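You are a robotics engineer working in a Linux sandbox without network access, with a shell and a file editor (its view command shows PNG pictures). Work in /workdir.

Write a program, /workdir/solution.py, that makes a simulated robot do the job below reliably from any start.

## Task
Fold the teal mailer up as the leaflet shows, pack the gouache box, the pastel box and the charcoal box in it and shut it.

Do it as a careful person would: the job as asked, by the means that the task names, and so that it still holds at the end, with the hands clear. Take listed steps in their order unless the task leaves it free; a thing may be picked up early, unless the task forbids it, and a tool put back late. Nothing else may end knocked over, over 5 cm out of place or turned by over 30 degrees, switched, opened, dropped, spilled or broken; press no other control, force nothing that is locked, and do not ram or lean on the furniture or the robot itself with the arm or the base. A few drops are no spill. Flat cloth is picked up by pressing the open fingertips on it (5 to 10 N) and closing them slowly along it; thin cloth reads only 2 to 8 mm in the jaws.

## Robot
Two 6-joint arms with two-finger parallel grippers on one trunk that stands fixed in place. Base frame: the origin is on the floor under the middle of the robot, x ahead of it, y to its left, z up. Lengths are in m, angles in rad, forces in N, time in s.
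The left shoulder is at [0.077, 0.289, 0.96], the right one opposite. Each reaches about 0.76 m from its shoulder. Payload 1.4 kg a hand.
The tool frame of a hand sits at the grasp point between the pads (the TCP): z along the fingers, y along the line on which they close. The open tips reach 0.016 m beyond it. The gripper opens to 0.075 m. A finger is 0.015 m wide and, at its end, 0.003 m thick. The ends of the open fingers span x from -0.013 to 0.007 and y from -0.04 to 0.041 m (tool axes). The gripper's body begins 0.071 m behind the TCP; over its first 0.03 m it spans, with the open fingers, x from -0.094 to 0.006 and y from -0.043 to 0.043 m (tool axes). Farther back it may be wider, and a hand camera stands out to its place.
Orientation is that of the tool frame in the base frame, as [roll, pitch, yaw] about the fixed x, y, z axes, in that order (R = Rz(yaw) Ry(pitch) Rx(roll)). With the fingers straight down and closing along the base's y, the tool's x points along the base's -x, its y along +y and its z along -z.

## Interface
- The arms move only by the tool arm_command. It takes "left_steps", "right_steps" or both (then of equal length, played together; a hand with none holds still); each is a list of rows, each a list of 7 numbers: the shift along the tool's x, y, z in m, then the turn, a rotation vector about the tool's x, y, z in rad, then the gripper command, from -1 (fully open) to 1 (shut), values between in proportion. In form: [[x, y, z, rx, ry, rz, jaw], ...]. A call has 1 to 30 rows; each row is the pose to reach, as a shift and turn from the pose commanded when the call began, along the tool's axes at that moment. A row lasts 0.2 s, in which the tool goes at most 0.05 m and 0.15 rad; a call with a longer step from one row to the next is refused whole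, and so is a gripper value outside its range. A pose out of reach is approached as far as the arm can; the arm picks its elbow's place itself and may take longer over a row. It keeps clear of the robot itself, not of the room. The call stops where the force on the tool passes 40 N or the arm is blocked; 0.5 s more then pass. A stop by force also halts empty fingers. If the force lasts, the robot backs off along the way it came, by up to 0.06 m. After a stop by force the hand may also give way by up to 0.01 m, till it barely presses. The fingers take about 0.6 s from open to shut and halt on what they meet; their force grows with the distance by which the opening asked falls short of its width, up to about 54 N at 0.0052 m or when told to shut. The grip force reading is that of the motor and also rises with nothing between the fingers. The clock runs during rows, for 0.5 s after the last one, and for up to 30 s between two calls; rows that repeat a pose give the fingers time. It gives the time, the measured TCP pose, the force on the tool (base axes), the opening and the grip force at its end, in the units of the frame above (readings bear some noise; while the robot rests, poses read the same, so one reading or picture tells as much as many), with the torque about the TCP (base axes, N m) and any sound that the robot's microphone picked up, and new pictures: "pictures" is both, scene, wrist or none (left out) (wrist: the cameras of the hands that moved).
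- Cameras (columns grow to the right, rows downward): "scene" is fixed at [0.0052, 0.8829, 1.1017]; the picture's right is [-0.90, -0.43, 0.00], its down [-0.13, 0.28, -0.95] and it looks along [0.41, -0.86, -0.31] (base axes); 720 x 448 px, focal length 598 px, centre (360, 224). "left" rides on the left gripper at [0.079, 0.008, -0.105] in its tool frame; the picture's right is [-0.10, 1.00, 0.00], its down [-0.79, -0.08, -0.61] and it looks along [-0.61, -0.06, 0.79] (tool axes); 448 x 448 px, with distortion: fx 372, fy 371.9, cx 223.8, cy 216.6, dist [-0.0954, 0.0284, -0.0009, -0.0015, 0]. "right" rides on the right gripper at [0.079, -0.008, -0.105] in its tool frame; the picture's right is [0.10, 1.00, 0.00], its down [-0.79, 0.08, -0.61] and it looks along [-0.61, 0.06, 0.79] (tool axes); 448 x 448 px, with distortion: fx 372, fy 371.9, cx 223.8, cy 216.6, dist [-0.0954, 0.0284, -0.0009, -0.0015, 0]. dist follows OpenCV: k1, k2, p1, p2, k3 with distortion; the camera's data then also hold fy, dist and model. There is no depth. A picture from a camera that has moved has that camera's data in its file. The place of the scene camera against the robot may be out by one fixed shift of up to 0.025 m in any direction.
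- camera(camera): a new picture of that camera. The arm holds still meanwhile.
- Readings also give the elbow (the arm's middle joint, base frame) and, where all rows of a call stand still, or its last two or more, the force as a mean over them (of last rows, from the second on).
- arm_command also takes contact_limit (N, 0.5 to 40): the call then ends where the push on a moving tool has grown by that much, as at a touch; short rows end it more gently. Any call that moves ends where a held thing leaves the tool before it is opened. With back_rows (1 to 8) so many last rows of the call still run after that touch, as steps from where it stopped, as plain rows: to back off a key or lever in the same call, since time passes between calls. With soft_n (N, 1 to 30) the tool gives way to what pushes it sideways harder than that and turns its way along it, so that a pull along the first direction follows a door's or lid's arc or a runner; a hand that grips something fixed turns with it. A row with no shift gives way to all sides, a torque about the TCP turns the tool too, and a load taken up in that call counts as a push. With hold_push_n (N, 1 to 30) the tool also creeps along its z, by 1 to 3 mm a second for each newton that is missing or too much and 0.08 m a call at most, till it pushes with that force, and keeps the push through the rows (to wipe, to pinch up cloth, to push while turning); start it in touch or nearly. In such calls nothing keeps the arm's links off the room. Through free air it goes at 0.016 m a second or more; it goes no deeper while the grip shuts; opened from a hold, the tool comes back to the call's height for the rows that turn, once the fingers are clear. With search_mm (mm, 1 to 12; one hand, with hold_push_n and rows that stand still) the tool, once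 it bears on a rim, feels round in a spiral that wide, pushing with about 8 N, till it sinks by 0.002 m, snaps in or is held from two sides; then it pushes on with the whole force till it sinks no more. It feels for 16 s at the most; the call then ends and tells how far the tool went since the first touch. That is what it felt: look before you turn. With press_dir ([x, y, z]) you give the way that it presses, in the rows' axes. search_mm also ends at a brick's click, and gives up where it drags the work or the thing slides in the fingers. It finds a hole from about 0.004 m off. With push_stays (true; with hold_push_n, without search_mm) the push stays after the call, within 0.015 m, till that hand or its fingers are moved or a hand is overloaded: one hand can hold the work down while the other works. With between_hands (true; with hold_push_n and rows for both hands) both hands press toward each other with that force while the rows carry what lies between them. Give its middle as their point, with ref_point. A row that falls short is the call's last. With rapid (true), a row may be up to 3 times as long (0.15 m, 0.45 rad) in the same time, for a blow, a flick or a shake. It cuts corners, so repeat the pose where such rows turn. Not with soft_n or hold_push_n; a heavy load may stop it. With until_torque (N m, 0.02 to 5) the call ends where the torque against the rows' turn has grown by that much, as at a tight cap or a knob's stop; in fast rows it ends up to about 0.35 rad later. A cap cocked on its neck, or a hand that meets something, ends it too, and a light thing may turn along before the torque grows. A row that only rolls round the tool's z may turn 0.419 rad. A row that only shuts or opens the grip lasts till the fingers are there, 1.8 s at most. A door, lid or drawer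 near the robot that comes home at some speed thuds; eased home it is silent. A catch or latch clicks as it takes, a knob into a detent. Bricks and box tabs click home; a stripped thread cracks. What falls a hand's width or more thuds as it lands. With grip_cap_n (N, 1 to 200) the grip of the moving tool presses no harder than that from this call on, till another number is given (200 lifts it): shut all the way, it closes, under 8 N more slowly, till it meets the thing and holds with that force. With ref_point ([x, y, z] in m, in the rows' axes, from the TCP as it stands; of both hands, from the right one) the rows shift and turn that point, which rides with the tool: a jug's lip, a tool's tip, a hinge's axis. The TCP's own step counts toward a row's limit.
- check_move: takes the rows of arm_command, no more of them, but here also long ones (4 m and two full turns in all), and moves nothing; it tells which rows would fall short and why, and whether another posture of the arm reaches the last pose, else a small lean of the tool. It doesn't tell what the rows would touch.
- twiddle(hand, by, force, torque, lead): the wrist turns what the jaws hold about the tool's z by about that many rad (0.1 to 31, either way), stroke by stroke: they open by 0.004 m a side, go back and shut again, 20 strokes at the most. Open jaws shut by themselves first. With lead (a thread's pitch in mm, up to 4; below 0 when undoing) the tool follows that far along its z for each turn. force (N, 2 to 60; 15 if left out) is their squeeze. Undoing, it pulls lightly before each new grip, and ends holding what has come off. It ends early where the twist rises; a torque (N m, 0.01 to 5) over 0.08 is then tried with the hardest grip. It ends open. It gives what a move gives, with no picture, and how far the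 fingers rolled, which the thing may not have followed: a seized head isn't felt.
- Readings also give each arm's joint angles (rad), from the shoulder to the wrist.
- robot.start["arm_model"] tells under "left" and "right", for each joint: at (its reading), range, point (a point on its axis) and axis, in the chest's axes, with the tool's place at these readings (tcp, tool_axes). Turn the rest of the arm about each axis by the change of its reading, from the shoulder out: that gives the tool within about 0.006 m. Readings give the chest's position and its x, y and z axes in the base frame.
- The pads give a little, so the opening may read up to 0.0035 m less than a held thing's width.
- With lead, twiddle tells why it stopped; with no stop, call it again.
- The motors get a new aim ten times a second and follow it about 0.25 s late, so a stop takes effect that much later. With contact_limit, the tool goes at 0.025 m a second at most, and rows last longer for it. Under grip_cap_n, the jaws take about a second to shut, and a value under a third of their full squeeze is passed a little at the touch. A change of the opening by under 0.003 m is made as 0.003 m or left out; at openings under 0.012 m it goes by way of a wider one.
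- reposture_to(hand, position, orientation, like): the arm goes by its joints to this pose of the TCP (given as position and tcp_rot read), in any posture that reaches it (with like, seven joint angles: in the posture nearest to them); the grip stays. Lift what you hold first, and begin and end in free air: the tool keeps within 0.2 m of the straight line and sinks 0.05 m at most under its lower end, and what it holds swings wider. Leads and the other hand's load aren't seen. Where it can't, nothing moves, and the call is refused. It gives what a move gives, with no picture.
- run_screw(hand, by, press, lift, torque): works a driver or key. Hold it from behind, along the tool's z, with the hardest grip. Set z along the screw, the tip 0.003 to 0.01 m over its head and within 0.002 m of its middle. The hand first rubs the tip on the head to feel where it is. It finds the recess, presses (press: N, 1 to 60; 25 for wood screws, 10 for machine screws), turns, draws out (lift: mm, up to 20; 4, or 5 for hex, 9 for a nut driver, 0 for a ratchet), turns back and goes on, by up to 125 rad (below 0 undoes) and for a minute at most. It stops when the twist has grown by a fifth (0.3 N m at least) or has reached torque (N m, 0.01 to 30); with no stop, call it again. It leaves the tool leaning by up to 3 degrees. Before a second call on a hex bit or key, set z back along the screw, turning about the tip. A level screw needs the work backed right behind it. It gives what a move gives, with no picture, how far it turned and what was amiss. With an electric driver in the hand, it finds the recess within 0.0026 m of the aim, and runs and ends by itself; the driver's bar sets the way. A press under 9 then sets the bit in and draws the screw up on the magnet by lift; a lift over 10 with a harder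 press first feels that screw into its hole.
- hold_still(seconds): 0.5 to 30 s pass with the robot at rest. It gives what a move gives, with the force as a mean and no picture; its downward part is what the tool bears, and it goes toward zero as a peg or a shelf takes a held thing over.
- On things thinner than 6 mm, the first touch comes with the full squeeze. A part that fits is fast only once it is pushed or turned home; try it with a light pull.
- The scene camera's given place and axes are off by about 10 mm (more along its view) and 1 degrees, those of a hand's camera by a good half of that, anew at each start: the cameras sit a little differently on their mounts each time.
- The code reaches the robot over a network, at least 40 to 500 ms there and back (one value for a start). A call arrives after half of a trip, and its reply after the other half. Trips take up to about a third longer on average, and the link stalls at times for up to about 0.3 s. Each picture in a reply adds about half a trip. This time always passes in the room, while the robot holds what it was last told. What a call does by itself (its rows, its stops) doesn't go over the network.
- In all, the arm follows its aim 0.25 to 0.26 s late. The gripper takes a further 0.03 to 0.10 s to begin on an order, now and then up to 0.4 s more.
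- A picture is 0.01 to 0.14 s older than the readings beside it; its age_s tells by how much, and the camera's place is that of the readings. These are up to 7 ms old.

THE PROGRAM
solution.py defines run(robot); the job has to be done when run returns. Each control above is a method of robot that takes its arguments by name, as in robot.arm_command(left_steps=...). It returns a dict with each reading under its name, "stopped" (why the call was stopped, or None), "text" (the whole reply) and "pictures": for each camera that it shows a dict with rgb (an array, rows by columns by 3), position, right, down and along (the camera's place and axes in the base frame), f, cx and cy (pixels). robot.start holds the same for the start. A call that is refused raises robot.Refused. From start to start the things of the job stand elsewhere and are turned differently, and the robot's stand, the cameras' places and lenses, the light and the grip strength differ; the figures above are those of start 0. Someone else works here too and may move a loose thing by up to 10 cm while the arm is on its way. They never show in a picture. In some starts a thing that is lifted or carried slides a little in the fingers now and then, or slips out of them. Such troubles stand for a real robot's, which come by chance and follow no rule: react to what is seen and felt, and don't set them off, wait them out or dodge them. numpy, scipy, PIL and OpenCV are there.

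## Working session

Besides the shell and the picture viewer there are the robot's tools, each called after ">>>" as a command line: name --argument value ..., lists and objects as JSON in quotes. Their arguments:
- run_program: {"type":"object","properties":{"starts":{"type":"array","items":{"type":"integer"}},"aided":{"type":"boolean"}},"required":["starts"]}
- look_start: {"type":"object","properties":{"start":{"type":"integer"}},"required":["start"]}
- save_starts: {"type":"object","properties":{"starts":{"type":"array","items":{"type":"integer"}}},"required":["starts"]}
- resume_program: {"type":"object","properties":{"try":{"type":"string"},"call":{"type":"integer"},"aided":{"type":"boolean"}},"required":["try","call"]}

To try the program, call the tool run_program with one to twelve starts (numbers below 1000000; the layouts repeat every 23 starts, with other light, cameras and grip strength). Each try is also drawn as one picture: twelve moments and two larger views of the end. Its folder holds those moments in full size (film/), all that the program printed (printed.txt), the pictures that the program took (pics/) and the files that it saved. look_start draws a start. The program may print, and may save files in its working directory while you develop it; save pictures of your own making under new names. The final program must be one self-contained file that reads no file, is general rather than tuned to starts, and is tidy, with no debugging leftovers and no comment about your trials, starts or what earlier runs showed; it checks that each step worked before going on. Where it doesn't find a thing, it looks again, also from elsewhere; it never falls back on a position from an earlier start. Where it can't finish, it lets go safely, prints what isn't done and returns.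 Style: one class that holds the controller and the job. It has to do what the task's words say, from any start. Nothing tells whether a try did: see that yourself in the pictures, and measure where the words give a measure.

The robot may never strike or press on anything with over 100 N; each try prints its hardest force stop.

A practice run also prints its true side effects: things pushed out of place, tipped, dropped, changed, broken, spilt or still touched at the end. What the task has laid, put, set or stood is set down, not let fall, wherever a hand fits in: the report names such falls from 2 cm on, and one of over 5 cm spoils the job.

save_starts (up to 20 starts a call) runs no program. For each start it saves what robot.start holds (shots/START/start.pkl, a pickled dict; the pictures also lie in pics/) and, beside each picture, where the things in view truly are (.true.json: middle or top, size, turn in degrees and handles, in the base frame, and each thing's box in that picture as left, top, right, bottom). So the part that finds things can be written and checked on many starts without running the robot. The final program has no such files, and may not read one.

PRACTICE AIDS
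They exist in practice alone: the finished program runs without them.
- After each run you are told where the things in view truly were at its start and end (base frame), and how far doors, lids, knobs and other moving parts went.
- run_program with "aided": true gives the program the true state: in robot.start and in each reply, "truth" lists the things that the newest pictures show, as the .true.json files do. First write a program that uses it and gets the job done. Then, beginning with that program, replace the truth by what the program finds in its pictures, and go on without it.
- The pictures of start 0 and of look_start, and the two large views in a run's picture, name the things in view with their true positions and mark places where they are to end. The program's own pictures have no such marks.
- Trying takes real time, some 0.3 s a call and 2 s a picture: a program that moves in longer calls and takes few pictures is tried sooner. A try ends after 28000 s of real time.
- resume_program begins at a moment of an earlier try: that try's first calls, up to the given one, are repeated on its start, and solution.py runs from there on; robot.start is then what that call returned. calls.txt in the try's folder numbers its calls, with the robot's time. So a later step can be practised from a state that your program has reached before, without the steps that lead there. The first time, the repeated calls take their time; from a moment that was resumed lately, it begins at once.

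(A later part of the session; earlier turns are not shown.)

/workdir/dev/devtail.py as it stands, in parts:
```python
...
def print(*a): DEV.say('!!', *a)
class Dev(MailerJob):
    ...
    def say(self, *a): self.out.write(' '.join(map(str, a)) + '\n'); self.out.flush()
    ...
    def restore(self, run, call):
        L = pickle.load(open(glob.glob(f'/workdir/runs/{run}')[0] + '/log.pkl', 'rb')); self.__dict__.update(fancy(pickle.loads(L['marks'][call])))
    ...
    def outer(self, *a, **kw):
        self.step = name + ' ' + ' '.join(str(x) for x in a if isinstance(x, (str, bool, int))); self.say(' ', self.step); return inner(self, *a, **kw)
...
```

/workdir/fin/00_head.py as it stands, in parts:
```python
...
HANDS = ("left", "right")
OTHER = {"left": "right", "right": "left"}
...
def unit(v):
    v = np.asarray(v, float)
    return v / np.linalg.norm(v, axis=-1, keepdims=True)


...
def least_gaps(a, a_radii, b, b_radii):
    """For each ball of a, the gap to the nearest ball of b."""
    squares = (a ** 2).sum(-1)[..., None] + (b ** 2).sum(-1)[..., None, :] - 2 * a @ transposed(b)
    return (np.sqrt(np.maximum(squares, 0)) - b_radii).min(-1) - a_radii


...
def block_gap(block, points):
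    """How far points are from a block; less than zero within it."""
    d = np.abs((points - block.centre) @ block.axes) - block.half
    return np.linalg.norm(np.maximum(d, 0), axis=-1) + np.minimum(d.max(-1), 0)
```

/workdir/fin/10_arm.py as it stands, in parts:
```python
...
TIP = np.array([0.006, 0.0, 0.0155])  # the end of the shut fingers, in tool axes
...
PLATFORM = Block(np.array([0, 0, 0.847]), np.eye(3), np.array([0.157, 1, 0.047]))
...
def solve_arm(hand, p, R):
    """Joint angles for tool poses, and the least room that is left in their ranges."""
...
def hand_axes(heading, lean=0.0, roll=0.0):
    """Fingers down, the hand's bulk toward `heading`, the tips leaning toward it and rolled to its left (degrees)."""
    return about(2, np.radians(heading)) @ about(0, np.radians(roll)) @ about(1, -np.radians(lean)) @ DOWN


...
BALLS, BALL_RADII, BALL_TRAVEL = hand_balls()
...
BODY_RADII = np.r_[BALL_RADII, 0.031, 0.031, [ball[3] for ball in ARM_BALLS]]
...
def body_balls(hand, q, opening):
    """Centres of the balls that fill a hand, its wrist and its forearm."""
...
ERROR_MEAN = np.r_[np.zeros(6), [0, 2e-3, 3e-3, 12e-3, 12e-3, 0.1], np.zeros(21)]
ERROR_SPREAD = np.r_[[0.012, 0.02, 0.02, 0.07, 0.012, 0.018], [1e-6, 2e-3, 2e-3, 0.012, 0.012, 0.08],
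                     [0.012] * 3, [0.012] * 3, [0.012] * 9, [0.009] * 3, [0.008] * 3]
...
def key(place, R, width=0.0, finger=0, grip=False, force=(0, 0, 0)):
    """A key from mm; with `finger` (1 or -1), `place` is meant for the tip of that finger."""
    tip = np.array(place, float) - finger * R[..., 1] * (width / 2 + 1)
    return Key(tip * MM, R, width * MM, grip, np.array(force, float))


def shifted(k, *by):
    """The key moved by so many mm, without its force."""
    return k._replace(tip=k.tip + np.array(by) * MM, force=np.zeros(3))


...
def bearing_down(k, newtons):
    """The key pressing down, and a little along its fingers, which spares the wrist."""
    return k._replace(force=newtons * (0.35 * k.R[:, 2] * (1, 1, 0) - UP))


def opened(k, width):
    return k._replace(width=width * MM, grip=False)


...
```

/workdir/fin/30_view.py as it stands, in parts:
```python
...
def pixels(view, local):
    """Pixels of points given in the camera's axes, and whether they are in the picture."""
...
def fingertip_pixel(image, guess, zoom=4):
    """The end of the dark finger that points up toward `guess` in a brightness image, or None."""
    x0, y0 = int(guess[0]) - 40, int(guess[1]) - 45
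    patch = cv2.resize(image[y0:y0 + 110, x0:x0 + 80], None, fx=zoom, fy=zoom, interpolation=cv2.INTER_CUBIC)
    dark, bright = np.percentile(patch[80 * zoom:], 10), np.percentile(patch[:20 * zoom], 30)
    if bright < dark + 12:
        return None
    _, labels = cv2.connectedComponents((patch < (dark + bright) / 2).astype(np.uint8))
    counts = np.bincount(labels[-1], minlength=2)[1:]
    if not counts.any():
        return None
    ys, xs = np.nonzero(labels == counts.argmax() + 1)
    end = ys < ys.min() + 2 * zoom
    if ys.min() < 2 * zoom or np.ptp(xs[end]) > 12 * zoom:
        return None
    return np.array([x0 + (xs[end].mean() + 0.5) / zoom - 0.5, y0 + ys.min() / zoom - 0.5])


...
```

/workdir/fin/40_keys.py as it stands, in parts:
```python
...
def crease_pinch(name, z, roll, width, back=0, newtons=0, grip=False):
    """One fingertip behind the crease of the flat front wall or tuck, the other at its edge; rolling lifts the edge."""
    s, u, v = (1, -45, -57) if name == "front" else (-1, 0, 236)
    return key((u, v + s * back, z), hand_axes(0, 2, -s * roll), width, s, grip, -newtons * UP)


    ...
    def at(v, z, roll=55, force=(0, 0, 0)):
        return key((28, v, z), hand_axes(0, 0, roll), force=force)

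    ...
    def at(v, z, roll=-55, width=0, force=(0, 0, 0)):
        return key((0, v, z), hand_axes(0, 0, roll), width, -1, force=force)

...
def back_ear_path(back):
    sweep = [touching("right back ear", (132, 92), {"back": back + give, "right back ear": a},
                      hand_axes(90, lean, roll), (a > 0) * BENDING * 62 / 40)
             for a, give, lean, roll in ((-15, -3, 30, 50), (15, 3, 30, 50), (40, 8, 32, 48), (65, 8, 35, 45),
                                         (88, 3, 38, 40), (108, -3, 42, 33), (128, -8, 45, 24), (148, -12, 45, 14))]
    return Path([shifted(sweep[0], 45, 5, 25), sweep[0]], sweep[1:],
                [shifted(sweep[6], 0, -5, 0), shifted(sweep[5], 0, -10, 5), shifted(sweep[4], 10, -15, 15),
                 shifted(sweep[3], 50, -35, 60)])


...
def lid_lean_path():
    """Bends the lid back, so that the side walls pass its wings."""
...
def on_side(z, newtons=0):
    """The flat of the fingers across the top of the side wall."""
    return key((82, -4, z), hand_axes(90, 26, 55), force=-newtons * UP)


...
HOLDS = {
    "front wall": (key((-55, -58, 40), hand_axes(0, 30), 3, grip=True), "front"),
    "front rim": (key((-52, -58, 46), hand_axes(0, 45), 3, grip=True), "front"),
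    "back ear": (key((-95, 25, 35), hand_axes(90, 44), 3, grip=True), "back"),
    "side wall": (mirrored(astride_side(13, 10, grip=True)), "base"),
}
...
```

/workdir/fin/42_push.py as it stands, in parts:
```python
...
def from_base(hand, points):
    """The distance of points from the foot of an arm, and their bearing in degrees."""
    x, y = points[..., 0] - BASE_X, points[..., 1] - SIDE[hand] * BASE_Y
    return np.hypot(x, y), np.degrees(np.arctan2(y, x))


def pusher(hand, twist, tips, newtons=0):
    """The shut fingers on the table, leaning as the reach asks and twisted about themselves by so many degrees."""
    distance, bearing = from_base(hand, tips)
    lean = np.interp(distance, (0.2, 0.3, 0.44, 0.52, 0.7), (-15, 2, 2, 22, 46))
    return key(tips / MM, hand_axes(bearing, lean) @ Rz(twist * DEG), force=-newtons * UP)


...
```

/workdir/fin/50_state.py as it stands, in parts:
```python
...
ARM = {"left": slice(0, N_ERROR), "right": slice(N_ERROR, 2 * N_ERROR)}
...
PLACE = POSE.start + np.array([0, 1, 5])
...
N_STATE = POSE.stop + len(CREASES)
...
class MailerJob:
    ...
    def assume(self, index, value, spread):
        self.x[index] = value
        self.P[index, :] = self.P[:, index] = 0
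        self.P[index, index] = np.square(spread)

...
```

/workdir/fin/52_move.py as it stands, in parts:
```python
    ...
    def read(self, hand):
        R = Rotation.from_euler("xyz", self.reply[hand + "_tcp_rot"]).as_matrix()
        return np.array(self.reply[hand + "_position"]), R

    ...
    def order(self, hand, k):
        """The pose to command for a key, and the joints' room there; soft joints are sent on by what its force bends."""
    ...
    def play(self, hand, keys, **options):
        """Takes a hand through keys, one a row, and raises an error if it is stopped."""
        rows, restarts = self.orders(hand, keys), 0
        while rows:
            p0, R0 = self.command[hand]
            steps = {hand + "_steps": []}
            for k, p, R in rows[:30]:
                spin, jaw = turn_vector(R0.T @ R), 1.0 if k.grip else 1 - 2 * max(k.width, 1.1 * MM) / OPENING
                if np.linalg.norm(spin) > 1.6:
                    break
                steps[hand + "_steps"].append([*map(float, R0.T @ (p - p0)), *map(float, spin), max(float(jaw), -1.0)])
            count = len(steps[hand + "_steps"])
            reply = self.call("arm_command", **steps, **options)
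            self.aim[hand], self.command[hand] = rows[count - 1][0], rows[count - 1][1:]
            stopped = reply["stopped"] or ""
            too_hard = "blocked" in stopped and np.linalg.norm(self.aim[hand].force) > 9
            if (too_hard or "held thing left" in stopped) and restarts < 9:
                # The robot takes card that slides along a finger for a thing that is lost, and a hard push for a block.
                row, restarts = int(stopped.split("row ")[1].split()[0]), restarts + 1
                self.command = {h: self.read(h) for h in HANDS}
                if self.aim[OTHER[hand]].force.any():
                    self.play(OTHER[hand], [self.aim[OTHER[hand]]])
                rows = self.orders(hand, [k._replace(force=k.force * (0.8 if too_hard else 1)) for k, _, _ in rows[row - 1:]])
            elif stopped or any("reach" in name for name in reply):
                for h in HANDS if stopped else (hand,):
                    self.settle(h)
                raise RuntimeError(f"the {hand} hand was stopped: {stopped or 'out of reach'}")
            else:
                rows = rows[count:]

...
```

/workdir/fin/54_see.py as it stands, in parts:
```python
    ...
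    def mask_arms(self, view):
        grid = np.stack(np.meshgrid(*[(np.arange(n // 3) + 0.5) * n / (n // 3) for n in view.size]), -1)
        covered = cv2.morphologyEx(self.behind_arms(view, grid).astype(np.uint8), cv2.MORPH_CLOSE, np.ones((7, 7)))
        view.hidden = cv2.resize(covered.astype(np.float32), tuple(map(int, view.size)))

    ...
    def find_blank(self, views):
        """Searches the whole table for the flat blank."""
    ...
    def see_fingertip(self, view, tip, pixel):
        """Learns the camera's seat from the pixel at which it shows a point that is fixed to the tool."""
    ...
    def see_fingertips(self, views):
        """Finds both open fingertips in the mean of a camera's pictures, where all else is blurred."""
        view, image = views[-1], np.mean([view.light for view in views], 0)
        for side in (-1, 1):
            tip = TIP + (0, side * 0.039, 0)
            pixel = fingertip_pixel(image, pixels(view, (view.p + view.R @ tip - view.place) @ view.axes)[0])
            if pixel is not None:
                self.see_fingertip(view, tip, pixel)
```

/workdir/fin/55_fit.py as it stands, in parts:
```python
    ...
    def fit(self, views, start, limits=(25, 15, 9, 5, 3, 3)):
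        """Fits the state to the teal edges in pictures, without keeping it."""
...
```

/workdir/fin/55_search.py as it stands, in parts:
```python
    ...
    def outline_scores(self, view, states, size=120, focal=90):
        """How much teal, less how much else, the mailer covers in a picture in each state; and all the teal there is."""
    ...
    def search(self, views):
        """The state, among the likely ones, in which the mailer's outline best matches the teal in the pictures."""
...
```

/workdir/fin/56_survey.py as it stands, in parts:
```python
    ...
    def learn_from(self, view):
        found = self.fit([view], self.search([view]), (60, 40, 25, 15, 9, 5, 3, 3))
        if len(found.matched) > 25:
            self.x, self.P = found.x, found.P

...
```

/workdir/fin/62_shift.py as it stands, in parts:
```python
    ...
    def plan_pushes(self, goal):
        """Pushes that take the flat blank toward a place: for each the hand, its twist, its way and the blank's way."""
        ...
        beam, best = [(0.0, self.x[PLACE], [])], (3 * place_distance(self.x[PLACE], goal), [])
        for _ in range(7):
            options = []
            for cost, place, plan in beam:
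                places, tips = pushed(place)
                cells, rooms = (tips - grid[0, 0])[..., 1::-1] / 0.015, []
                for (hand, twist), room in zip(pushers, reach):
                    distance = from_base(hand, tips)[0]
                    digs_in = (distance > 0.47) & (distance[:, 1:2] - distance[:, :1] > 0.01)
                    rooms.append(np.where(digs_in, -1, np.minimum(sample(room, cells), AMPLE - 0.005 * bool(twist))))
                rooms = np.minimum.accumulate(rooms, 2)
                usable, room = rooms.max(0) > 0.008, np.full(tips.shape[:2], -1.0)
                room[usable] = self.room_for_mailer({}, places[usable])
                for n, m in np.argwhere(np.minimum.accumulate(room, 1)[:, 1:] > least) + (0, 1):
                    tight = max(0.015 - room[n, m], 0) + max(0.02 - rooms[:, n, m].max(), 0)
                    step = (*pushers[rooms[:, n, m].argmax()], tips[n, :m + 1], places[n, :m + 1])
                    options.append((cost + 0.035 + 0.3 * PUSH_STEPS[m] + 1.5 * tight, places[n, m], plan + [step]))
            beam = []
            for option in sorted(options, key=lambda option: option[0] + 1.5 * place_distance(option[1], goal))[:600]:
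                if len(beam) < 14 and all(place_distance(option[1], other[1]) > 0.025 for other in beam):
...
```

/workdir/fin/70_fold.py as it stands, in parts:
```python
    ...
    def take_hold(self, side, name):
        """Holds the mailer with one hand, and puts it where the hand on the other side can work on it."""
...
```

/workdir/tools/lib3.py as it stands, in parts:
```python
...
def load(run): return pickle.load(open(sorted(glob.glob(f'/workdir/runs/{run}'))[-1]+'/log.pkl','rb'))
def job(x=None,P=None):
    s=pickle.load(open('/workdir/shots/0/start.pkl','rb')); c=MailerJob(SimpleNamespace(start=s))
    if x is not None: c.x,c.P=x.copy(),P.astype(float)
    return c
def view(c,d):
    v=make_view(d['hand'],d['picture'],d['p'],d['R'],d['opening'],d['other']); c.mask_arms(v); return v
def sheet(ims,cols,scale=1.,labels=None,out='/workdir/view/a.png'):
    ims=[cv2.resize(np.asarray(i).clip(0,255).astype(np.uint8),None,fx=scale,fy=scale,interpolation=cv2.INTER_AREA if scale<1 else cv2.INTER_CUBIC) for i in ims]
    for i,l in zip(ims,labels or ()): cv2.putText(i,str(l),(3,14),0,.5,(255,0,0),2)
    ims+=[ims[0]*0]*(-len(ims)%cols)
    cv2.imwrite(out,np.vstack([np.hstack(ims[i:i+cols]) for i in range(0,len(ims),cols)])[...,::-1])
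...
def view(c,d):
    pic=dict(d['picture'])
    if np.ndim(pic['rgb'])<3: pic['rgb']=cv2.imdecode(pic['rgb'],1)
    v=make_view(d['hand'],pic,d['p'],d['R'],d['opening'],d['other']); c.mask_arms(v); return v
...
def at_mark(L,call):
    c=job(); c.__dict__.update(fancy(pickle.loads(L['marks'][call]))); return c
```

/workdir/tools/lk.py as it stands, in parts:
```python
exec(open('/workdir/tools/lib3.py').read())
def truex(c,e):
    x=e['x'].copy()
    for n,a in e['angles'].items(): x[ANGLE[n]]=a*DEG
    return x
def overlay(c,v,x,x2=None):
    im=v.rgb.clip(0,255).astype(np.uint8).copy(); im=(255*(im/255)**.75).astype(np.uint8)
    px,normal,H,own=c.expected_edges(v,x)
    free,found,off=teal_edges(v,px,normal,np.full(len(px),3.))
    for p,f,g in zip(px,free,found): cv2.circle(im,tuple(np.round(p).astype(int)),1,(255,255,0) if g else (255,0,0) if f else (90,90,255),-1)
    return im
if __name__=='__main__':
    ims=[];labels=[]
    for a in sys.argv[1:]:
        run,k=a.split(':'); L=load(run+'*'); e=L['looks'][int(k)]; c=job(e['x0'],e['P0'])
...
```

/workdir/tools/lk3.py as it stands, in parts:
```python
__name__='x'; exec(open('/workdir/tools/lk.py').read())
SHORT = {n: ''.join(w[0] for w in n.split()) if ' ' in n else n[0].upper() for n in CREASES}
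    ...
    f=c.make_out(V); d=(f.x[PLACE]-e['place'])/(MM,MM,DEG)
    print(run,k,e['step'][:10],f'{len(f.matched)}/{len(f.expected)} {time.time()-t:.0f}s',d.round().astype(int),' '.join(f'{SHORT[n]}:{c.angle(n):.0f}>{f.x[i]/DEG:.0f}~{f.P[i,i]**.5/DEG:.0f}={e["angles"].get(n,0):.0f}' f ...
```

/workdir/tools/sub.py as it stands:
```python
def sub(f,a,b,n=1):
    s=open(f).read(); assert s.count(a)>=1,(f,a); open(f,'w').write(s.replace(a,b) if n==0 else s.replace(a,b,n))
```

```bash
cd /workdir && grep -A14 '^#254' runs/065_start9/log.txt | cut -c1-150 | head -6; sed -n '253,268p' runs/065_start9/calls.txt | tr '\n' ';'; echo; grep -B12 -A3 'press_side right' runs/065_start2/log.txt | cut -c1-170| head -22; cat > /tmp/t.py <<'EOF'
exec(open('/workdir/tools/lib3.py').read())
def B(c,h,k):
    p,R,room=c.order(h,k); return body_balls(h,solve_arm(h,p,R)[0],k.width),room
def rep(c,h,keys,o):
    for k in keys:
        b,room=B(c,h,k); ob=B(c,OTHER[h],o)[0]; g=least_gaps(b,BODY_RADII,ob,BODY_RADII); pl=(block_gap(PLATFORM,b)-BODY_RADII)[:-3]
        print('   room',round(float(room),2),'arm',round(1000*g.min()),g.argmin(),'plat',round(1000*pl.min()),pl.argmin())
L=load('065_start2'); c=at_mark(L,474); print(c.x[PLACE],c.holds); rep(c,'right',c.at('right',on_side(100),on_side(76),on_side(70,18)),c.at('right',bearing_down(HOLDS['back ear'][0],15))[0])
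L=load('065_start17'); c=at_mark(L,399); print(c.x[PLACE],c.holds); rep(c,'right',c.at('right',*sum(lid_lean_path(),[])),c.at('right',bearing_down(HOLDS['back ear'][0],15))[0])
L=load('065_start9'); c=at_mark(L,254); k=HOLDS['front wall'][0]; wide=opened(k,40);rep(c,'left',c.at('right',shifted(wide,0,0,60),wide,k,bearing_down(k,9)),key((250, -300, 990), hand_axes(0, 10), 75))
EOF
python3 /tmp/t.py
```

```text
#254
  fold_ears right
  take_hold right front wall
!! right ears: the left hand was stopped: out of reach
   look 9 r2 m0.57 @368,62,8 err -0,3,0
#269
253 479.1 s camera;254 481.3 s camera;255 484.7 s arm_command;256 487.5 s arm_command;257 492.3 s arm_command;258 496.6 s arm_command;259 498.1 s arm_command;260 498.9 s arm_command;261 500.2 s arm_command;262 501.2 s arm_command;263 502.7 s arm_command;264 507.6 s arm_command;265 511.1 s arm_command;266 511.3 s camera;267 514.5 s arm_command;268 514.6 s camera;
   look 20 l5 m0.70 @449,56,-105 err -3,-0,-0 lfe=89 lbe=82(84)
#446
  take_hold left front wall
  carry right 12
   look 21 l2 m0.69 @352,100,-97 err -2,-0,-1
  take_hold right back ear
  lean_lid 
   look 22 r2 m0.52 @354,100,-97 err -1,-1,-1 B=92 L=-17 lbe=90(83)
#474
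  fold_side right
   stop 494 row 2 (right hand): the held thing left the tool
   look 23 r10 m0.40 @355,100,-98 err -0,-0,-0 F=88 lfe=89(99) ro=90 rt=79(87) ri=100(103) rbe=90?
  press_side right
   heard click, click 530
!! right side wall: the right hand was stopped: out of reach
   look 24 r15 m0.40 @326,-18,-83 err -3,1,-1 lbe=82(84) rt=86(99) ri=93(87)
--
   look 25 r5 m0.44 @335,-18,-80 err -2,-1,-1 F=91 rt=86(97) rfe=90(97) rbe=90(97)
#590
  take_hold left front wall
   stop 592 row 4 (right hand): the force on the tool passed its limit at 45 N (the readings are from 
!! right side wall: the right hand was stopped: stopped in row 4 (right hand): the force on the tool passed its limit at 45 N (the readings are from after the stop); the 
[ 0.354  0.1   -1.698] {'left': 'back ear'}
   room 0.48 arm 129 5 plat 35 92
   room 0.47 arm 130 5 plat 35 92
   room 0.41 arm 226 85 plat -20 92
[ 0.47   0.086 -1.821] {'right': 'front wall'}
   room 0.48 arm 43 85 plat 175 92
   room 0.38 arm 40 85 plat 204 92
   room 0.29 arm 51 85 plat 231 99
   room 0.21 arm 65 92 plat 233 99
   room 0.27 arm 48 85 plat 231 99
   room 0.48 arm 43 85 plat 175 92
   room 0.91 arm 137 94 plat 29 92
   room 0.95 arm 153 94 plat 22 92
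   room 0.95 arm 153 94 plat 22 92
   room 0.95 arm 170 94 plat 13 92
```

```bash
cd /workdir && head -34 runs/065_start17/log.txt | cut -c1-110 | tr '\n' '|' | sed 's/  */ /g'; echo; echo; sed -n 2,14p runs/065_start3/log.txt | cut -c1-110| tr '\n' '|' | sed 's/  */ /g'; echo; for s in 0 2 9 13 15 20; do sed -n 2p runs/065_start$s/log.txt | sed 's/array//g'; done; grep -h ' s0\.' runs/065_start*/log.txt | awk '{n[$1]++; if (NF<4) f[$1]++} END {for (k in n) print k,n[k],f[k]}'
```

```text
 survey |boxes {'pastel': array([ 4., -3.]), 'gouache': array([ 8., -13.]), 'charcoal': array([ 4., -2.])}|#73| pastel #32 s0.81 err -2,-17,0| move_box pastel 0 50| pastel #33 s0.28 | stop 83 row 4 (right hand): the held thing left the tool|!! clearing: the pastel box is not in the fingers| look 0 r2 m0.38 @448,-21,-56 err 11,9,0 BAD|#93| charcoal #36 s0.31 | charcoal #37 s0.35 | charcoal #38 s0.89 err -2,-18,0| move_box charcoal 50| charcoal #39 s0.36 | charcoal #40 s0.24 | charcoal #41 s0.63 err 10,-1,-1|#116| gouache #42 s0.80 err 1,-0,0| move_box gouache 50| gouache #43 s0.86 err -3,-30,0|!! clearing: the gouache box has been moved| look 1 r6 m0.42 @435,-21,-56 err -2,9,0 F=0(6) lo=-0(5) lt=-0(-8) lfe=0(8) BAD|#138| pastel #50 s0.67 err 5,-0,-0| move_box pastel 0 50| pastel #51 s0.29 | pastel #52 s0.68 err 8,-12,1|#153| gouache #53 s0.91 err -10,-14,0| move_box gouache 50| gouache #54 s0.84 err -3,-30,-0| gouache #55 s0.79 err 4,-1,0|#171|

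boxes {'gouache': array([1., 2.]), 'pastel': array([2., 1.]), 'charcoal': array([-1., 2.])}|#72| pastel #32 s0.80 err -1,1,-1| move_box pastel 0 50| pastel #33 s0.60 | stop 82 row 4 (right hand): the held thing left the tool|!! clearing: the pastel box is not in the fingers| look 0 r2 m0.72 @431,112,-63 err -1,0,0|#93| charcoal #36 s0.77 err -1,1,1| move_box charcoal 0 50| charcoal #37 s0.33 | charcoal #38 s0.71 err -0,3,1|
boxes {'pastel': ([-1.,  3.]), 'gouache': ([-2., -2.]), 'charcoal': ([-2.,  4.])}
boxes {'gouache': ([-3., -2.]), 'pastel': ([-3.,  1.]), 'charcoal': ([-7.,  1.])}
boxes {'gouache': ([-1.,  5.]), 'pastel': ([0., 5.]), 'charcoal': ([0., 2.])}
boxes {'pastel': ([-1., -1.]), 'gouache': ([ 0., -2.]), 'charcoal': ([-1.,  1.])}
boxes {'pastel': ([-3.,  1.]), 'charcoal': ([-2., -2.]), 'gouache': ([-2., -3.])}
boxes {'charcoal': ([-2.,  3.]), 'gouache': ([-2.,  0.]), 'pastel': ([-2.,  2.])}
gouache 33 1
pastel 45 9
charcoal 52 23
```

```bash
cd /workdir && cat > tools/cal.py <<'EOF'
__name__='x'; exec(open('/workdir/tools/lk.py').read())
def replay(run,verbose=False):
    L=load(run); c=job(); m=min(L['marks']); D=[d for d in L['views'] if d['call']<=m]; V=[view(c,d) for d in D]; S,C=V[:-18],V[-18:]
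    place,score=c.find_blank(S); c.assume(PLACE,place,(.02,.02,.08)); s=''
    for h in HANDS: c.see_fingertips([v for v in S if v.hand==h])
    for v in V: c.mask_arms(v)
    cover=np.array([c.outline_scores(v,c.x[None])[0][0] for v in S])
    for v in [S[n] for n in np.argsort(-cover)[:(cover>100).sum()]]+C:
        c.mask_arms(v); c.learn_from(v)
    r=[c.fit([v],c.x,(3,3)) for v in V]
    print(run,c.x[PLACE],' '.join(f'{len(f.matched)}/{len(f.expected)}' for f in r if len(f.expected)>20))
    print('   z',[round(float((((c.x[ARM[h]]-ERROR_MEAN)/ERROR_SPREAD)**2).sum())) for h in HANDS])
    return c,V
if __name__=='x' and sys.argv[1:]:
    for a in sys.argv[1:]: c,V=replay(a)
EOF
python3 tools/cal.py 065_start3 065_start17
```

```text
065_start3 [ 0.432  0.112 -1.1  ] 73/102 57/80 184/262 169/240 153/235 121/166 144/197 44/55 82/115 124/164 227/294 237/293 186/253 119/169 93/146 122/172 92/135 150/234 134/203 203/285 90/157 54/80 148/218 78/108 42/84 112/197 111/166 113/172 52/90 186/279
   z [7, 16]
065_start17 [ 0.436 -0.03  -0.981] 69/94 118/138 262/354 164/225 167/231 1/58 1/37 116/219 31/146 50/210 212/335 133/169 37/240 0/48 1/103 25/64 9/147 65/170 49/236 49/246 45/181 45/67 51/73 120/160 250/319 69/100 51/66 155/197 116/180 76/99
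   z [9, 59]
```

```bash
cd /workdir && cat > /tmp/t.py <<'EOF'
import sys; sys.argv=sys.argv[:1]
exec(open('/workdir/tools/cal.py').read())
L=load('065_start17'); c=job(); m=min(L['marks']); D=[d for d in L['views'] if d['call']<=m]; V=[view(c,d) for d in D]; S,C=V[:-18],V[-18:]
place,score=c.find_blank(S); c.assume(PLACE,place,(.02,.02,.08)); print(place,score)
for h in HANDS: c.see_fingertips([v for v in S if v.hand==h]); print(h,c.x[ARM[h]][27:])
for v in V: c.mask_arms(v)
cover=np.array([c.outline_scores(v,c.x[None])[0][0] for v in S]); ims=[];lab=[]
for v in [S[n] for n in np.argsort(-cover)[:(cover>100).sum()]]+C[:9]:
    x=c.search([v]); f=c.fit([v],x,(60,40,25,15,9,5,3,3)); d=f.x-c.x; 
    if v.hand=='right':
        print(V.index(v),f'{len(f.matched)}/{len(f.expected)}',round(d@np.linalg.solve(c.P+1e-12*np.eye(N_STATE),d)),np.round([*c.outline_scores(v,f.x[None])[0],c.outline_scores(v,f.x[None])[1]]),end='; '); ims.append(overlay(c,v,f.x)); lab.append(V.index(v))
    if len(f.matched)>25: c.x,c.P=f.x,f.P
sheet(ims[:8],4,.55,lab)
EOF
python3 /tmp/t.py
```

```text
[ 0.405 -0.035 -0.977] 0.9145213448919496
left [-0.002  0.     0.002  0.002  0.004  0.001]
right [-0.021 -0.001  0.037 -0.014 -0.007  0.017]Traceback (most recent call last):
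  File "/tmp/t.py", line 11, in <module>
    print(V.index(v),f'{len(f.matched)}/{len(f.expected)}',round(d@np.linalg.solve(c.P+1e-12*np.eye(N_STATE),d)),np.round([*c.outline_scores(v,f.x[None])[0],c.outline_scores(v,f.x[None])[1]]),end='; '); ims.append(overlay(c,v,f.x)); lab.append(V.index(v))
          ~~~~~~~^^^
ValueError: The truth value of an array with more than one element is ambiguous. Use a.any() or a.all()
```

View /workdir/view/a.png

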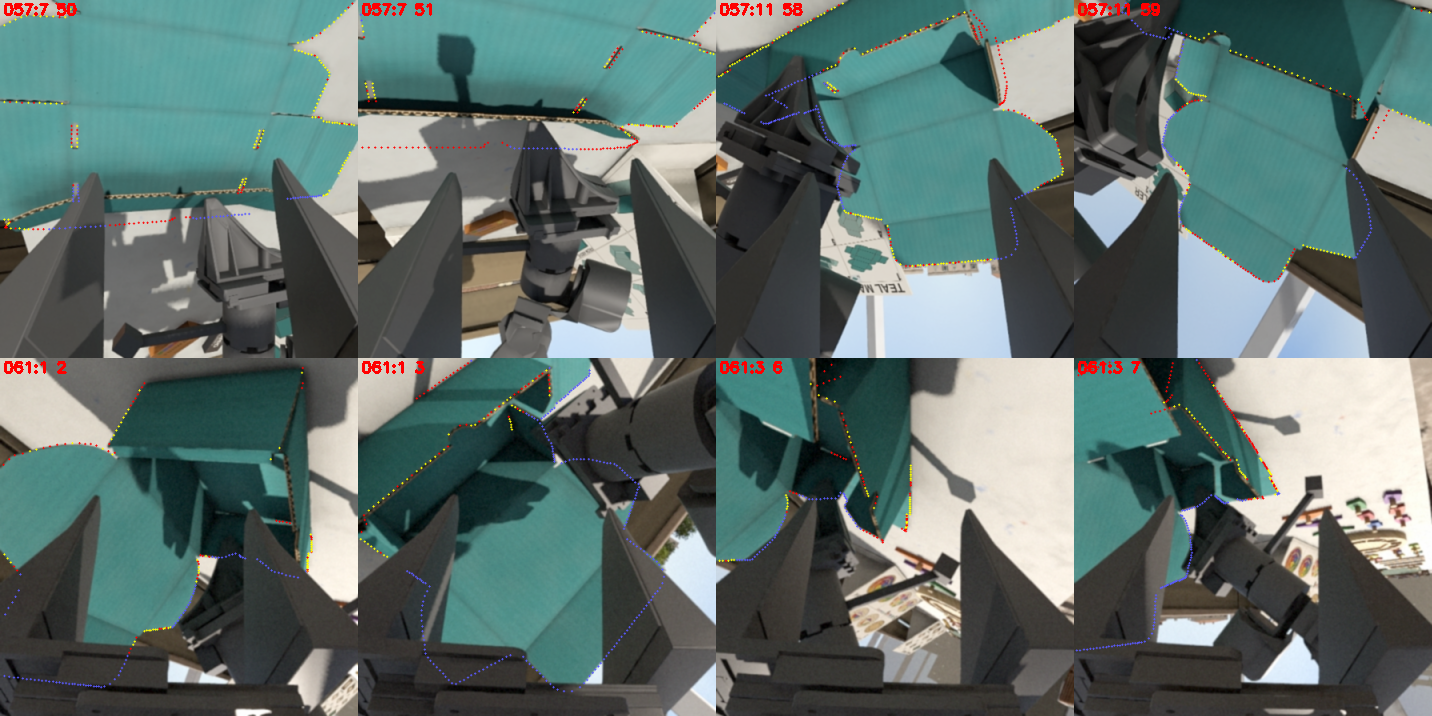

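```bash
cd /workdir && cat > /tmp/t.py <<'EOF'
import sys; sys.argv=sys.argv[:1]
exec(open('/workdir/tools/cal.py').read())
ims=[]
for r in [f'065_start{n}' for n in (0,2,3,9,13,15,17,20)]:
  L=load(r); c=job(); m=min(L['marks']); D=[d for d in L['views'] if d['call']<=m]; S=[view(c,d) for d in D[:-18]]; s=r
  for h in HANDS:
    W=[v for v in S if v.hand==h]; v=W[-1]; image=np.mean([w.light for w in W],0); im=np.dstack([image]*3).astype(np.uint8).copy()
    for side in (-1,1):
        g=pixels(v,(v.p+v.R@(TIP+(0,side*.039,0))-v.place)@v.axes)[0]; p=fingertip_pixel(image,g); s+=f' {h[0]} {None if p is None else (p-g).round()}'
        cv2.circle(im,tuple(g.astype(int)),2,(0,0,255),-1)
        if p is not None: cv2.circle(im,tuple(p.astype(int)),2,(255,0,0),-1)
    if '17' in r: ims.append(im[150:350])
  print(s)
sheet(ims,2,1)
EOF
python3 /tmp/t.py
```

```text
065_start0 l [-1. -2.] l [ 4. -1.] r [14.  8.] r [14.  7.]
065_start2 l [-6. -3.] l [-2. -5.] r [19.  7.] r [-6.  4.]
065_start3 l [11.  5.] l [-1.  5.] r [ -9. -29.] r [ 20. -28.]
065_start9 l [ 1. -2.] l [-7. -1.] r [ 2. -5.] r [ 0. -5.]
065_start13 l [ 3. -0.] l [11. -0.] r [-3. 14.] r [-20.  11.]
065_start15 l [12.  1.] l [14. -1.] r [-33. -17.] r [-10. -17.]
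065_start17 l [-8.  7.] l [-10.   6.] r [ 6. -3.] r [ 38. -11.]
065_start20 l [-17. -11.] l [-22.  -8.] r [-16.  -4.] r [-2. -4.]
```

View /workdir/view/a.png

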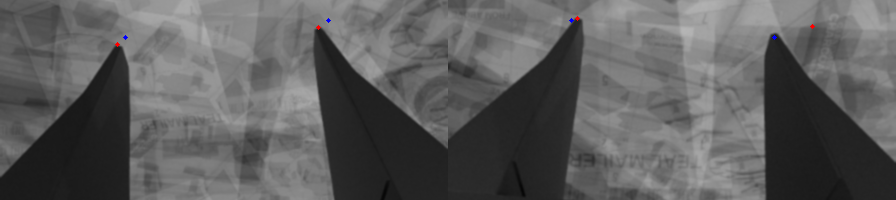

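```bash
cd /workdir && cat > /tmp/e.py <<'EOF'
exec(open('tools/sub.py').read())
sub('fin/30_view.py','''int(guess[0]) - 40, int(guess[1]) - 45
    patch = cv2.resize(image[y0:y0 + 110, x0:x0 + 80]''','''int(guess[0]) - 55, int(guess[1]) - 55
    patch = cv2.resize(image[y0:y0 + 130, x0:x0 + 110]''')
sub('fin/30_view.py','patch[80 * zoom:]','patch[100 * zoom:]')
sub('fin/30_view.py','''    _, labels = cv2.connectedComponents((patch < (dark + bright) / 2).astype(np.uint8))''','''    _, labels = cv2.connectedComponents((patch < 0.6 * dark + 0.4 * bright).astype(np.uint8))''')
sub('fin/54_see.py','''        """Finds both open fingertips in the mean of a camera's pictures, where all else is blurred."""
        view, image = views[-1], np.mean([view.light for view in views], 0)
        for side in (-1, 1):
            tip = TIP + (0, side * 0.039, 0)
            pixel = fingertip_pixel(image, pixels(view, (view.p + view.R @ tip - view.place) @ view.axes)[0])
            if pixel is not None:
                self.see_fingertip(view, tip, pixel)
''','''        """Finds both open fingertips as what stays dark in all of a camera's pictures."""
        view, tips = views[-1], TIP + np.outer((-1, 1), (0, 0.039, 0))
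        guesses = pixels(view, (view.p + tips @ view.R.T - view.place) @ view.axes)[0]
        for first in (-3, 0, -1):
            image = np.sort([view.light for view in views], 0)[first:].mean(0)
            found = [fingertip_pixel(image, guess) for guess in guesses]
            if all(pixel is not None for pixel in found) and np.ptp((found - guesses)[:, 1]) < 6:
                for tip, pixel in zip(tips, found):
                    self.see_fingertip(view, tip, pixel)
                return
''')
EOF
python3 /tmp/e.py; cat > /tmp/t.py <<'EOF'
import sys; sys.argv=sys.argv[:1]
exec(open('/workdir/tools/cal.py').read())
for r in [f'065_start{n}' for n in (0,2,3,9,13,15,17,20)]+[f'056_start{n}' for n in LAY]:
  L=load(r); c=job(); S=[view(c,d) for d in L['views'][:14 if '065' in r else 12]]; s=r[2:]
  for h in HANDS:
    W=[v for v in S if v.hand==h][:7]; v=W[-1]; image=np.mean([w.light for w in W],0); im2=np.sort([w.light for w in W],0)[-3:].mean(0)
    for side in (-1,1):
        g=pixels(v,(v.p+v.R@(TIP+(0,side*.039,0))-v.place)@v.axes)[0]; p=fingertip_pixel(image,g); q=fingertip_pixel(im2,g)
        s+=' N' if q is None else ' n' if p is None else '' if np.abs(q-p).max()<.7 else f' {(q-p).round(1)}'
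        if side==-1: q0=None if q is None else q-g
        elif q is not None and q0 is not None: s+=f' d{(q-g-q0)[1]:.0f}'
  print(s,end='; ')
EOF
python3 /tmp/t.py; python3 tools/cal.py 065_start17
```

```text
5_start0 d1 d0; 5_start2 d-1 d-3; 5_start3 d-0 d2; 5_start9 d1 d-0; 5_start13 d-0 d-3; 5_start15 d-3 d0; 5_start17 d-0 d-2; 5_start20 d3 d-0; 6_start0 d1 d-0; 6_start1 d-1 d-0; 6_start5 d1 n d-1; 6_start9 d1 d-0; 6_start10 d-0 d-3; 6_start11 d2 d0; 6_start15 d-3 d1; 6_start16 d-5 d1; 6_start17 d0 d-2; 6_start18 d0 d-2; 6_start19 d1 d-2; 6_start21 d-0 d0; 065_start17 [ 0.432 -0.033 -0.982] 73/94 117/138 265/354 157/226 166/231 42/64 39/65 120/186 87/151 126/211 229/333 134/172 159/262 28/59 70/125 49/68 113/180 93/119 178/254 161/268 95/182 42/66 46/73 112/160 250/319 73/100 49/66 143/197 118/180 73/98
   z [9, 14]
```

```bash
cd /workdir && sed -i 's/np.ptp((found - guesses)\[:, 1\]) < 6/np.ptp((found - guesses)[:, 1]) < 9/' fin/54_see.py && cat > /tmp/t.py <<'EOF'
exec(open('/workdir/tools/lib3.py').read())
import re
for r in ('065_start2','065_start20','065_start9','065_start13'):
    L=load(r); T=open(f'/workdir/runs/{r}/log.txt').read()
    for m,rest in re.findall(r'#(\d+)\n  push .*\n(.*)',T):
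        c=at_mark(L,int(m)); hand,tw,tips,pl=c.plan_pushes(c.places['walls'])[0]; k=pusher(hand,tw,tips[0]); d=from_base(hand,tips)[0]
        b=k.tip+(BALLS-TIP)@k.R.T
        print(r[9:],m,hand[0],tw,'d',d[[0,-1]].round(2),'dir(tool)',(unit(tips[-1]-tips[0])@k.R).round(1),'len',round(np.linalg.norm(tips[-1]-tips[0]),2),re.sub(r'stop (\d+) row (\d+).*',r'STOP +%s \2',rest.strip())%(int(rest.split()[1])-int(m)) if 'stop' in rest else '')
EOF
python3 /tmp/t.py
```

```text
2 125 l 0 d [0.51 0.5 ] dir(tool) [ 0.2  1.  -0.1] len 0.17 
2 134 r 0 d [0.36 0.47] dir(tool) [-0.5 -0.9  0. ] len 0.17 
2 143 l 0 d [0.46 0.29] dir(tool) [ 1.  -0.  -0.1] len 0.16 
2 152 l 0 d [0.49 0.51] dir(tool) [ 0.  1. -0.] len 0.15 
2 160 l -70 d [0.3  0.17] dir(tool) [ 0.7  0.7 -0. ] len 0.16 STOP +4 9
2 173 l 0 d [0.39 0.39] dir(tool) [ 0.1  1.  -0. ] len 0.03 
2 184 l -70 d [0.28 0.16] dir(tool) [0.8 0.6 0. ] len 0.16 STOP +4 9
2 197 l -70 d [0.24 0.17] dir(tool) [0.9 0.5 0.1] len 0.12 STOP +6 6
2 211 l 70 d [0.55 0.55] dir(tool) [ 1.   0.3 -0. ] len 0.08 STOP +6 5
2 226 l -70 d [0.23 0.17] dir(tool) [0.9 0.4 0.1] len 0.1 STOP +5 5
2 240 l -70 d [0.22 0.17] dir(tool) [0.9 0.4 0.1] len 0.1 STOP +6 7
2 257 l 0 d [0.54 0.54] dir(tool) [ 0.2  1.  -0.1] len 0.06 
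2 266 l 0 d [0.28 0.25] dir(tool) [ 0.8 -0.6  0. ] len 0.04 
2 290 l 0 d [0.31 0.28] dir(tool) [ 0.7 -0.7 -0. ] len 0.04 
20 128 l -70 d [0.35 0.18] dir(tool) [ 0.4  0.9 -0. ] len 0.16 
20 137 l 70 d [0.24 0.14] dir(tool) [-0.  -1.   0.1] len 0.11 
20 146 l 0 d [0.47 0.53] dir(tool) [-0.2  1.   0. ] len 0.17 
20 154 l 0 d [0.51 0.54] dir(tool) [-0.1  1.   0. ] len 0.12 
20 162 l -70 d [0.3  0.18] dir(tool) [ 0.8  0.7 -0. ] len 0.16 STOP +5 11
20 176 l -70 d [0.25 0.18] dir(tool) [0.9 0.4 0.1] len 0.13 STOP +6 6
20 190 l -70 d [0.25 0.19] dir(tool) [0.9 0.4 0.1] len 0.13 STOP +5 7
20 204 l 0 d [0.5 0.5] dir(tool) [ 0.1  1.  -0. ] len 0.06 
20 215 l 0 d [0.39 0.27] dir(tool) [ 0.9 -0.4 -0. ] len 0.13 
9 130 r 0 d [0.35 0.42] dir(tool) [-0.6 -0.8  0. ] len 0.11 
9 138 l -70 d [0.61 0.57] dir(tool) [-0.7  0.6 -0.2] len 0.16 
9 148 l 70 d [0.41 0.26] dir(tool) [ 0.1 -1.  -0. ] len 0.16 
9 156 l 0 d [0.56 0.56] dir(tool) [ 0.1  1.  -0. ] len 0.14 
9 164 l 70 d [0.36 0.21] dir(tool) [ 0.1 -1.  -0. ] len 0.16 
13 128 r 0 d [0.31 0.43] dir(tool) [-0.8 -0.5  0. ] len 0.14 
13 136 l -70 d [0.63 0.53] dir(tool) [-0.5  0.8 -0.4] len 0.17 
13 146 l 0 d [0.55 0.57] dir(tool) [-0.1  1.   0. ] len 0.14 
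13 154 l 0 d [0.29 0.25] dir(tool) [ 0.6 -0.8 -0. ] len 0.08 
13 162 l 0 d [0.42 0.27] dir(tool) [ 0.9 -0.4 -0. ] len 0.16 
13 170 l 0 d [0.42 0.35] dir(tool) [ 1.   0.1 -0. ] len 0.06 
```

```bash
cd /workdir && cat > /tmp/e.py <<'EOF'
exec(open('tools/sub.py').read())
sub('fin/62_shift.py','''                    digs_in = (distance > 0.47) & (distance[:, 1:2] - distance[:, :1] > 0.01)
''','''                    digs_in = (distance > 0.47) & (distance[:, 1:2] - distance[:, :1] > 0.01)
                    if twist:
                        digs_in |= (pusher(hand, twist, tips).R[..., 0] * unit(np.gradient(tips, axis=1))).sum(-1) > 0.45
''')
sub('fin/52_move.py','''too_hard = "blocked" in stopped and np''','''too_hard = ("blocked" in stopped or "force" in stopped) and np''')
EOF
python3 /tmp/e.py; cat > dev/f3.py <<'EOF'
def exp(c):
    c.restore('065_start9', 254)
    inner = c.call
    def call(control, **kw):
        if control == 'arm_command':
            t = time.time(); r = c.robot.check_move(**{k: v for k, v in kw.items() if k.endswith('steps')})
            c.say('CHECK', round(time.time() - t, 2), {k: v for k, v in r.items() if k != 'text'} if c.calls > 258 else '', r['text'][:400] if c.calls > 257 else '')
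        r = inner(control, **kw)
        if any('reach' in k for k in r): c.say('REPLY', {k: v for k, v in r.items() if 'reach' in k}, r['stopped'])
        return r
    c.call = call
    c.take_hold('right', 'front wall')
EOF
./mk2 dev/f3.py
```

```text
(no output)
```

>>> resume_program --try "065_start9" --call 254 --aided true

```text
start 9: the program ran to its end; ended at 502 s after 14 calls; force stops 0; side effects: gift box front is still touched; picture: runs/066_start9/film.png
truly, at the start (base frame, m): teal mailer middle [0.356, 0.16, 0.742], turned -84.0 degrees; gouache box middle [0.43, -0.187, 0.748], turned -92.0 degrees; teal mailer inside top [0.36, 0.16, 0.743], turned -84.0 degrees; pastel box middle [0.299, -0.192, 0.748], turned 59.0 degrees; charcoal box middle [0.424, -0.336, 0.748], turned 176.0 degrees; teal mailer right front ear middle [0.278, 0.03, 0.742], turned to -0.0 degrees (shut 90.0, open 0.0); teal mailer right inner wall middle [0.378, -0.044, 0.742], turned to -0.0 degrees (shut 90.0, open 0.0); teal mailer front wall middle [0.265, 0.15, 0.742], turned to -0.0 degrees (shut 90.0, open 0.0); teal mailer right outer wall middle [0.37, 0.029, 0.742], turned to 0.0 degrees (shut 90.0, open 0.0); teal mailer right wall top middle [0.374, -0.008, 0.742], turned to -0.0 degrees (shut 90.0, open 0.0); teal mailer right back ear middle [0.46, 0.049, 0.742], turned to -0.0 degrees (shut 90.0, open 0.0); teal mailer left front ear middle [0.253, 0.271, 0.742], turned to -0.0 degrees (shut 90.0, open 0.0); teal mailer back wall middle [0.448, 0.169, 0.742], turned to 0.0 degrees (shut 90.0, open 0.0); teal mailer left outer wall middle [0.343, 0.291, 0.742], turned to 0.0 degrees (shut 90.0, open 0.0); leaflet middle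 [0.684, -0.189, 0.873], turned -91.0 degrees; teal mailer left wall top middle [0.339, 0.328, 0.742], turned to -0.0 degrees (shut 90.0, open 0.0)
truly, at the end (base frame, m): teal mailer middle [0.371, 0.06, 0.742], turned 8.0 degrees; gouache box middle [0.399, -0.371, 0.748], turned 107.0 degrees; teal mailer inside top [0.371, 0.064, 0.743], turned 8.0 degrees; pastel box middle [0.295, -0.359, 0.748], turned -44.0 degrees; charcoal box middle [0.476, -0.328, 0.748], turned -94.0 degrees; teal mailer front wall middle [0.38, 0.001, 0.775], turned to 89.2 degrees (shut 90.0, open 0.0); teal mailer left front ear middle [0.262, -0.022, 0.773], turned to -12.9 degrees (shut 90.0, open 0.0); teal mailer left outer wall middle [0.241, 0.041, 0.742], turned to 0.3 degrees (shut 90.0, open 0.0); teal mailer back wall middle [0.362, 0.125, 0.775], turned to 79.3 degrees (shut 90.0, open 0.0); teal mailer left back ear middle [0.242, 0.107, 0.773], turned to -0.7 degrees (shut 90.0, open 0.0); teal mailer left lid wing middle [0.248, 0.125, 0.864], turned to 0.4 degrees (shut 90.0, open 0.0); teal mailer lid middle [0.359, 0.142, 0.864], turned to -0.1 degrees (shut 90.0, open 0.0); teal mailer right front ear middle [0.5, 0.013, 0.774], turned to -13.0 degrees (shut 90.0, open 0.0); teal mailer right outer wall middle [0.502, 0.08, 0.742], turned to 0.0 degrees (shut 90.0, open 0.0); teal mailer right back ear middle [0.482, 0.143, 0.774], turned to -0.7 degrees (shut 90.0, open 0.0); teal mailer tuck flap middle [0.357, 0.151, 0.95], turned to 13.4 degrees (shut 90.0, open 0.0)
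truly, parts that move: teal mailer right front ear turns from 90 (shut) to 0 (open) degrees: -0 at the start, -27.8 to -0 on the way, -13 at the end; teal mailer right inner wall turns from 90 (shut) to 0 (open) degrees: -0 at the start, -0 to 0.1 on the way, -0 at the end; teal mailer front wall turns from 90 (shut) to 0 (open) degrees: -0 at the start, -0 to 148.3 on the way, 89.2 at the end; teal mailer right outer wall turns from 90 (shut) to 0 (open) degrees: 0 at the start, 0 to 0.6 on the way, 0 at the end; teal mailer right wall top turns from 90 (shut) to 0 (open) degrees: -0 at the start, -0.1 to -0 on the way, -0 at the end; teal mailer right back ear turns from 90 (shut) to 0 (open) degrees: -0 at the start, -14.4 to 0.2 on the way, -0.7 at the end; teal mailer left front ear turns from 90 (shut) to 0 (open) degrees: -0 at the start, -27.8 to -0 on the way, -12.9 at the end; teal mailer back wall turns from 90 (shut) to 0 (open) degrees: 0 at the start, -0.1 to 142.9 on the way, 79.3 at the end
```

```bash
cd /workdir && cat runs/066_start9/log.txt | grep -v '^  File\|^    ' | cut -c1-700 | tail -9
```

```text
CHECK 0.09  every row is in reach
CHECK 0.08 {'stopped': None, 'every row is in reach': '', 'truth': [{'name': 'teal mailer', 'centre': [0.372, 0.059, 0.742], 'size': [0.196, 0.118, 0.003], 'yaw': 8.0, 'tilt': 0, 'foot_top_z': [0.74, 0.743]}, {'name': 'gouache box', 'centre': [0.399, -0.371, 0.748], 'size': [0.085, 0.05, 0.017], 'yaw': 107.0, 'tilt': 0, 'foot_top_z': [0.74, 0.757]}, {'name': 'teal mailer inside', 'top': [0.371, 0.063, 0.743], 'size': [0.152, 0.091], 'yaw': 8.0}, {'name': 'pastel box', 'centre': [0.295, -0.359, 0.748], 'size': [0.1, 0.048, 0.017], 'yaw': -44.0, 'tilt': 0, 'foot_top_z': [0.74, 0.757]}, {'name': 'charcoal box', 'centre':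 [0.476, -0.328, 0.748], 'size': [0.125, 0.032, 0.016], 'yaw': -94.0, 'tilt
CHECK 0.16 {'stopped': None, 'left hand would fall short': "row 2 (row 2: the arm would meet the robot's body; short by 0.012 m and 0.035 rad; no clear posture reaches the last pose from here; it does with the tool turned by [-0.192, 0.157, -0.087] rad about the base axes)", 'truth': [{'name': 'teal mailer', 'centre': [0.371, 0.06, 0.742], 'size': [0.196, 0.118, 0.003], 'yaw': 8.0, 'tilt': 0, 'foot_top_z': [0.74, 0.743]}, {'name': 'gouache box', 'centre': [0.399, -0.371, 0.748], 'size': [0.085, 0.05, 0.017], 'yaw': 107.0, 'tilt': 0, 'foot_top_z': [0.74, 0.757]}, {'name': 'teal mailer inside', 'top': [0.371, 0.064, 0.743], 'size': [0.152, 0.091], 'yaw': 8.0}, {'name': 'pastel box', 'centre': 
REPLY {'left hand out of reach, approached as far as the arm can': "row 2 (row 2: the arm would meet the robot's body; short by 0.012 m and 0.035 rad)"} None
int))); self.say(' ', self.step); return inner(self, *a, **kw)
RuntimeError: the left hand was stopped: out of reach

END F=89 B=79 L=-0 T=13 lo=0 lt=-0 li=-0 lfe=-13 lbe=-1 lw=0 ro=0 rt=-0 ri=-0 rfe=-13 rbe=-1 rw=0
calls 261 robot time 501.7 real 9 done: ['front and back walls']
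```

```bash
cd /workdir && sed -n '3,60p' runs/065_start15/log.txt | cut -c1-70 | tr '\n' '|' | sed 's/  */ /g;s/clearing: the right hand cannot reach its aim/NOREACH/g'; cat > tools/top3.py <<'EOF'
import sys; sys.path.insert(0,'/workdir/tools'); from top2 import *
EOF
cat tools/top2.py
```

```text
#72| pastel #32 s0.86 err -2,-1,1| move_box pastel 0 50| pastel #33 s0.75 err -0,-1,-0|!! NOREACH| look 0 r2 m0.63 @318,124,-24 err -1,0,0|#92| charcoal #36 s0.85 err 2,-3,-0| move_box charcoal 50| charcoal #37 s0.37 | charcoal #38 s0.70 err -0,-3,1|#111| charcoal #39 s0.86 err 1,0,1| move_box charcoal 50| charcoal #40 s0.44 | charcoal #41 s0.78 err -0,-2,-1|#131| pastel #42 s0.79 err -3,-1,-0| move_box pastel 0 50| pastel #43 s0.75 err 2,-4,-2|!! NOREACH| look 1 r2 m0.59 @317,125,-25 err -2,1,0|#151| charcoal #46 s0.78 err -1,-1,-1| move_box charcoal 50| charcoal #47 s0.33 | charcoal #48 s0.72 err -1,-2,-0|#172| pastel #49 s0.92 err -0,-1,1| move_box pastel 0 50| pastel #50 s0.73 err 1,-1,-1|!! NOREACH| look 2 r2 m0.65 @317,123,-24 err -2,-0,0|#192| charcoal #53 s0.80 err 0,-0,-0| move_box charcoal 50| charcoal #54 s0.33 | charcoal #55 s0.67 err 1,-2,1|#213| pastel #56 s0.77 err -2,-2,-1| move_box pastel 0 50| pastel #57 s0.75 err 1,-2,-1|!! NOREACH| look 3 r2 m0.63 @317,123,-24 err -2,-0,0|#234| charcoal #60 s0.79 err -0,-2,-1| move_box charcoal 50| charcoal #61 s0.34 | charcoal #62 s0.78 err -2,-1,-1|#253| pastel #63 s0.68 err -1,-1,-1| move_box pastel 0 50| pastel #64 s0.76 err 2,-3,-1|!! NOREACH| look 4 r2 m0.68 @319,123,-25 err -1,-0,0|#271| push left 0| look 5 l1 m0.65 @324,134,-20 err -0,-0,-0|import sys; sys.path.insert(0,'tools'); from lib3 import *
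def top(c,places=(),extra=None):
    im=np.full((330,480,3),255,np.uint8); px=lambda p:np.round(np.c_[(0.65-np.array(p)[:,1])*400,(0.9-np.array(p)[:,0])*400]).astype(np.int32)
    def blk(b,col):
        pts=b.centre+np.array([(i,j,k) for i in(-1,1) for j in(-1,1) for k in(-1,1)])*b.half@b.axes.T; cv2.polylines(im,[cv2.convexHull(px(pts))],True,col,1)
    if extra is not None:
        for p in px(extra): cv2.circle(im,tuple(map(int,p)),1,(255,220,220),-1)
    for n,b in c.room.items(): blk(b,(150,150,150))
    blk(c.table,(0,0,255)); blk(PLATFORM,(0,0,0))
    for b in c.boxes.values(): blk(b,(255,100,0))
    for p,col in zip(places,((0,150,150),(0,200,0),(200,0,200))):
        o,A=placed(p)
        for pn in PANELS.values(): cv2.polylines(im,[px(o+np.insert(pn[3],2,0,1)@A.T)],True,col,1)
    return im
if __name__=='__main__':
    ims=[]
    for n in map(int,sys.argv[1:]):
        c=roomjob(n); c.boxes={k:box_block(k,p) for k,p in c.found.items()}; ims.append(top(c,[c.x[PLACE],c.best_place('walls')]))
    sheet(ims,3,labels=sys.argv[1:])
```

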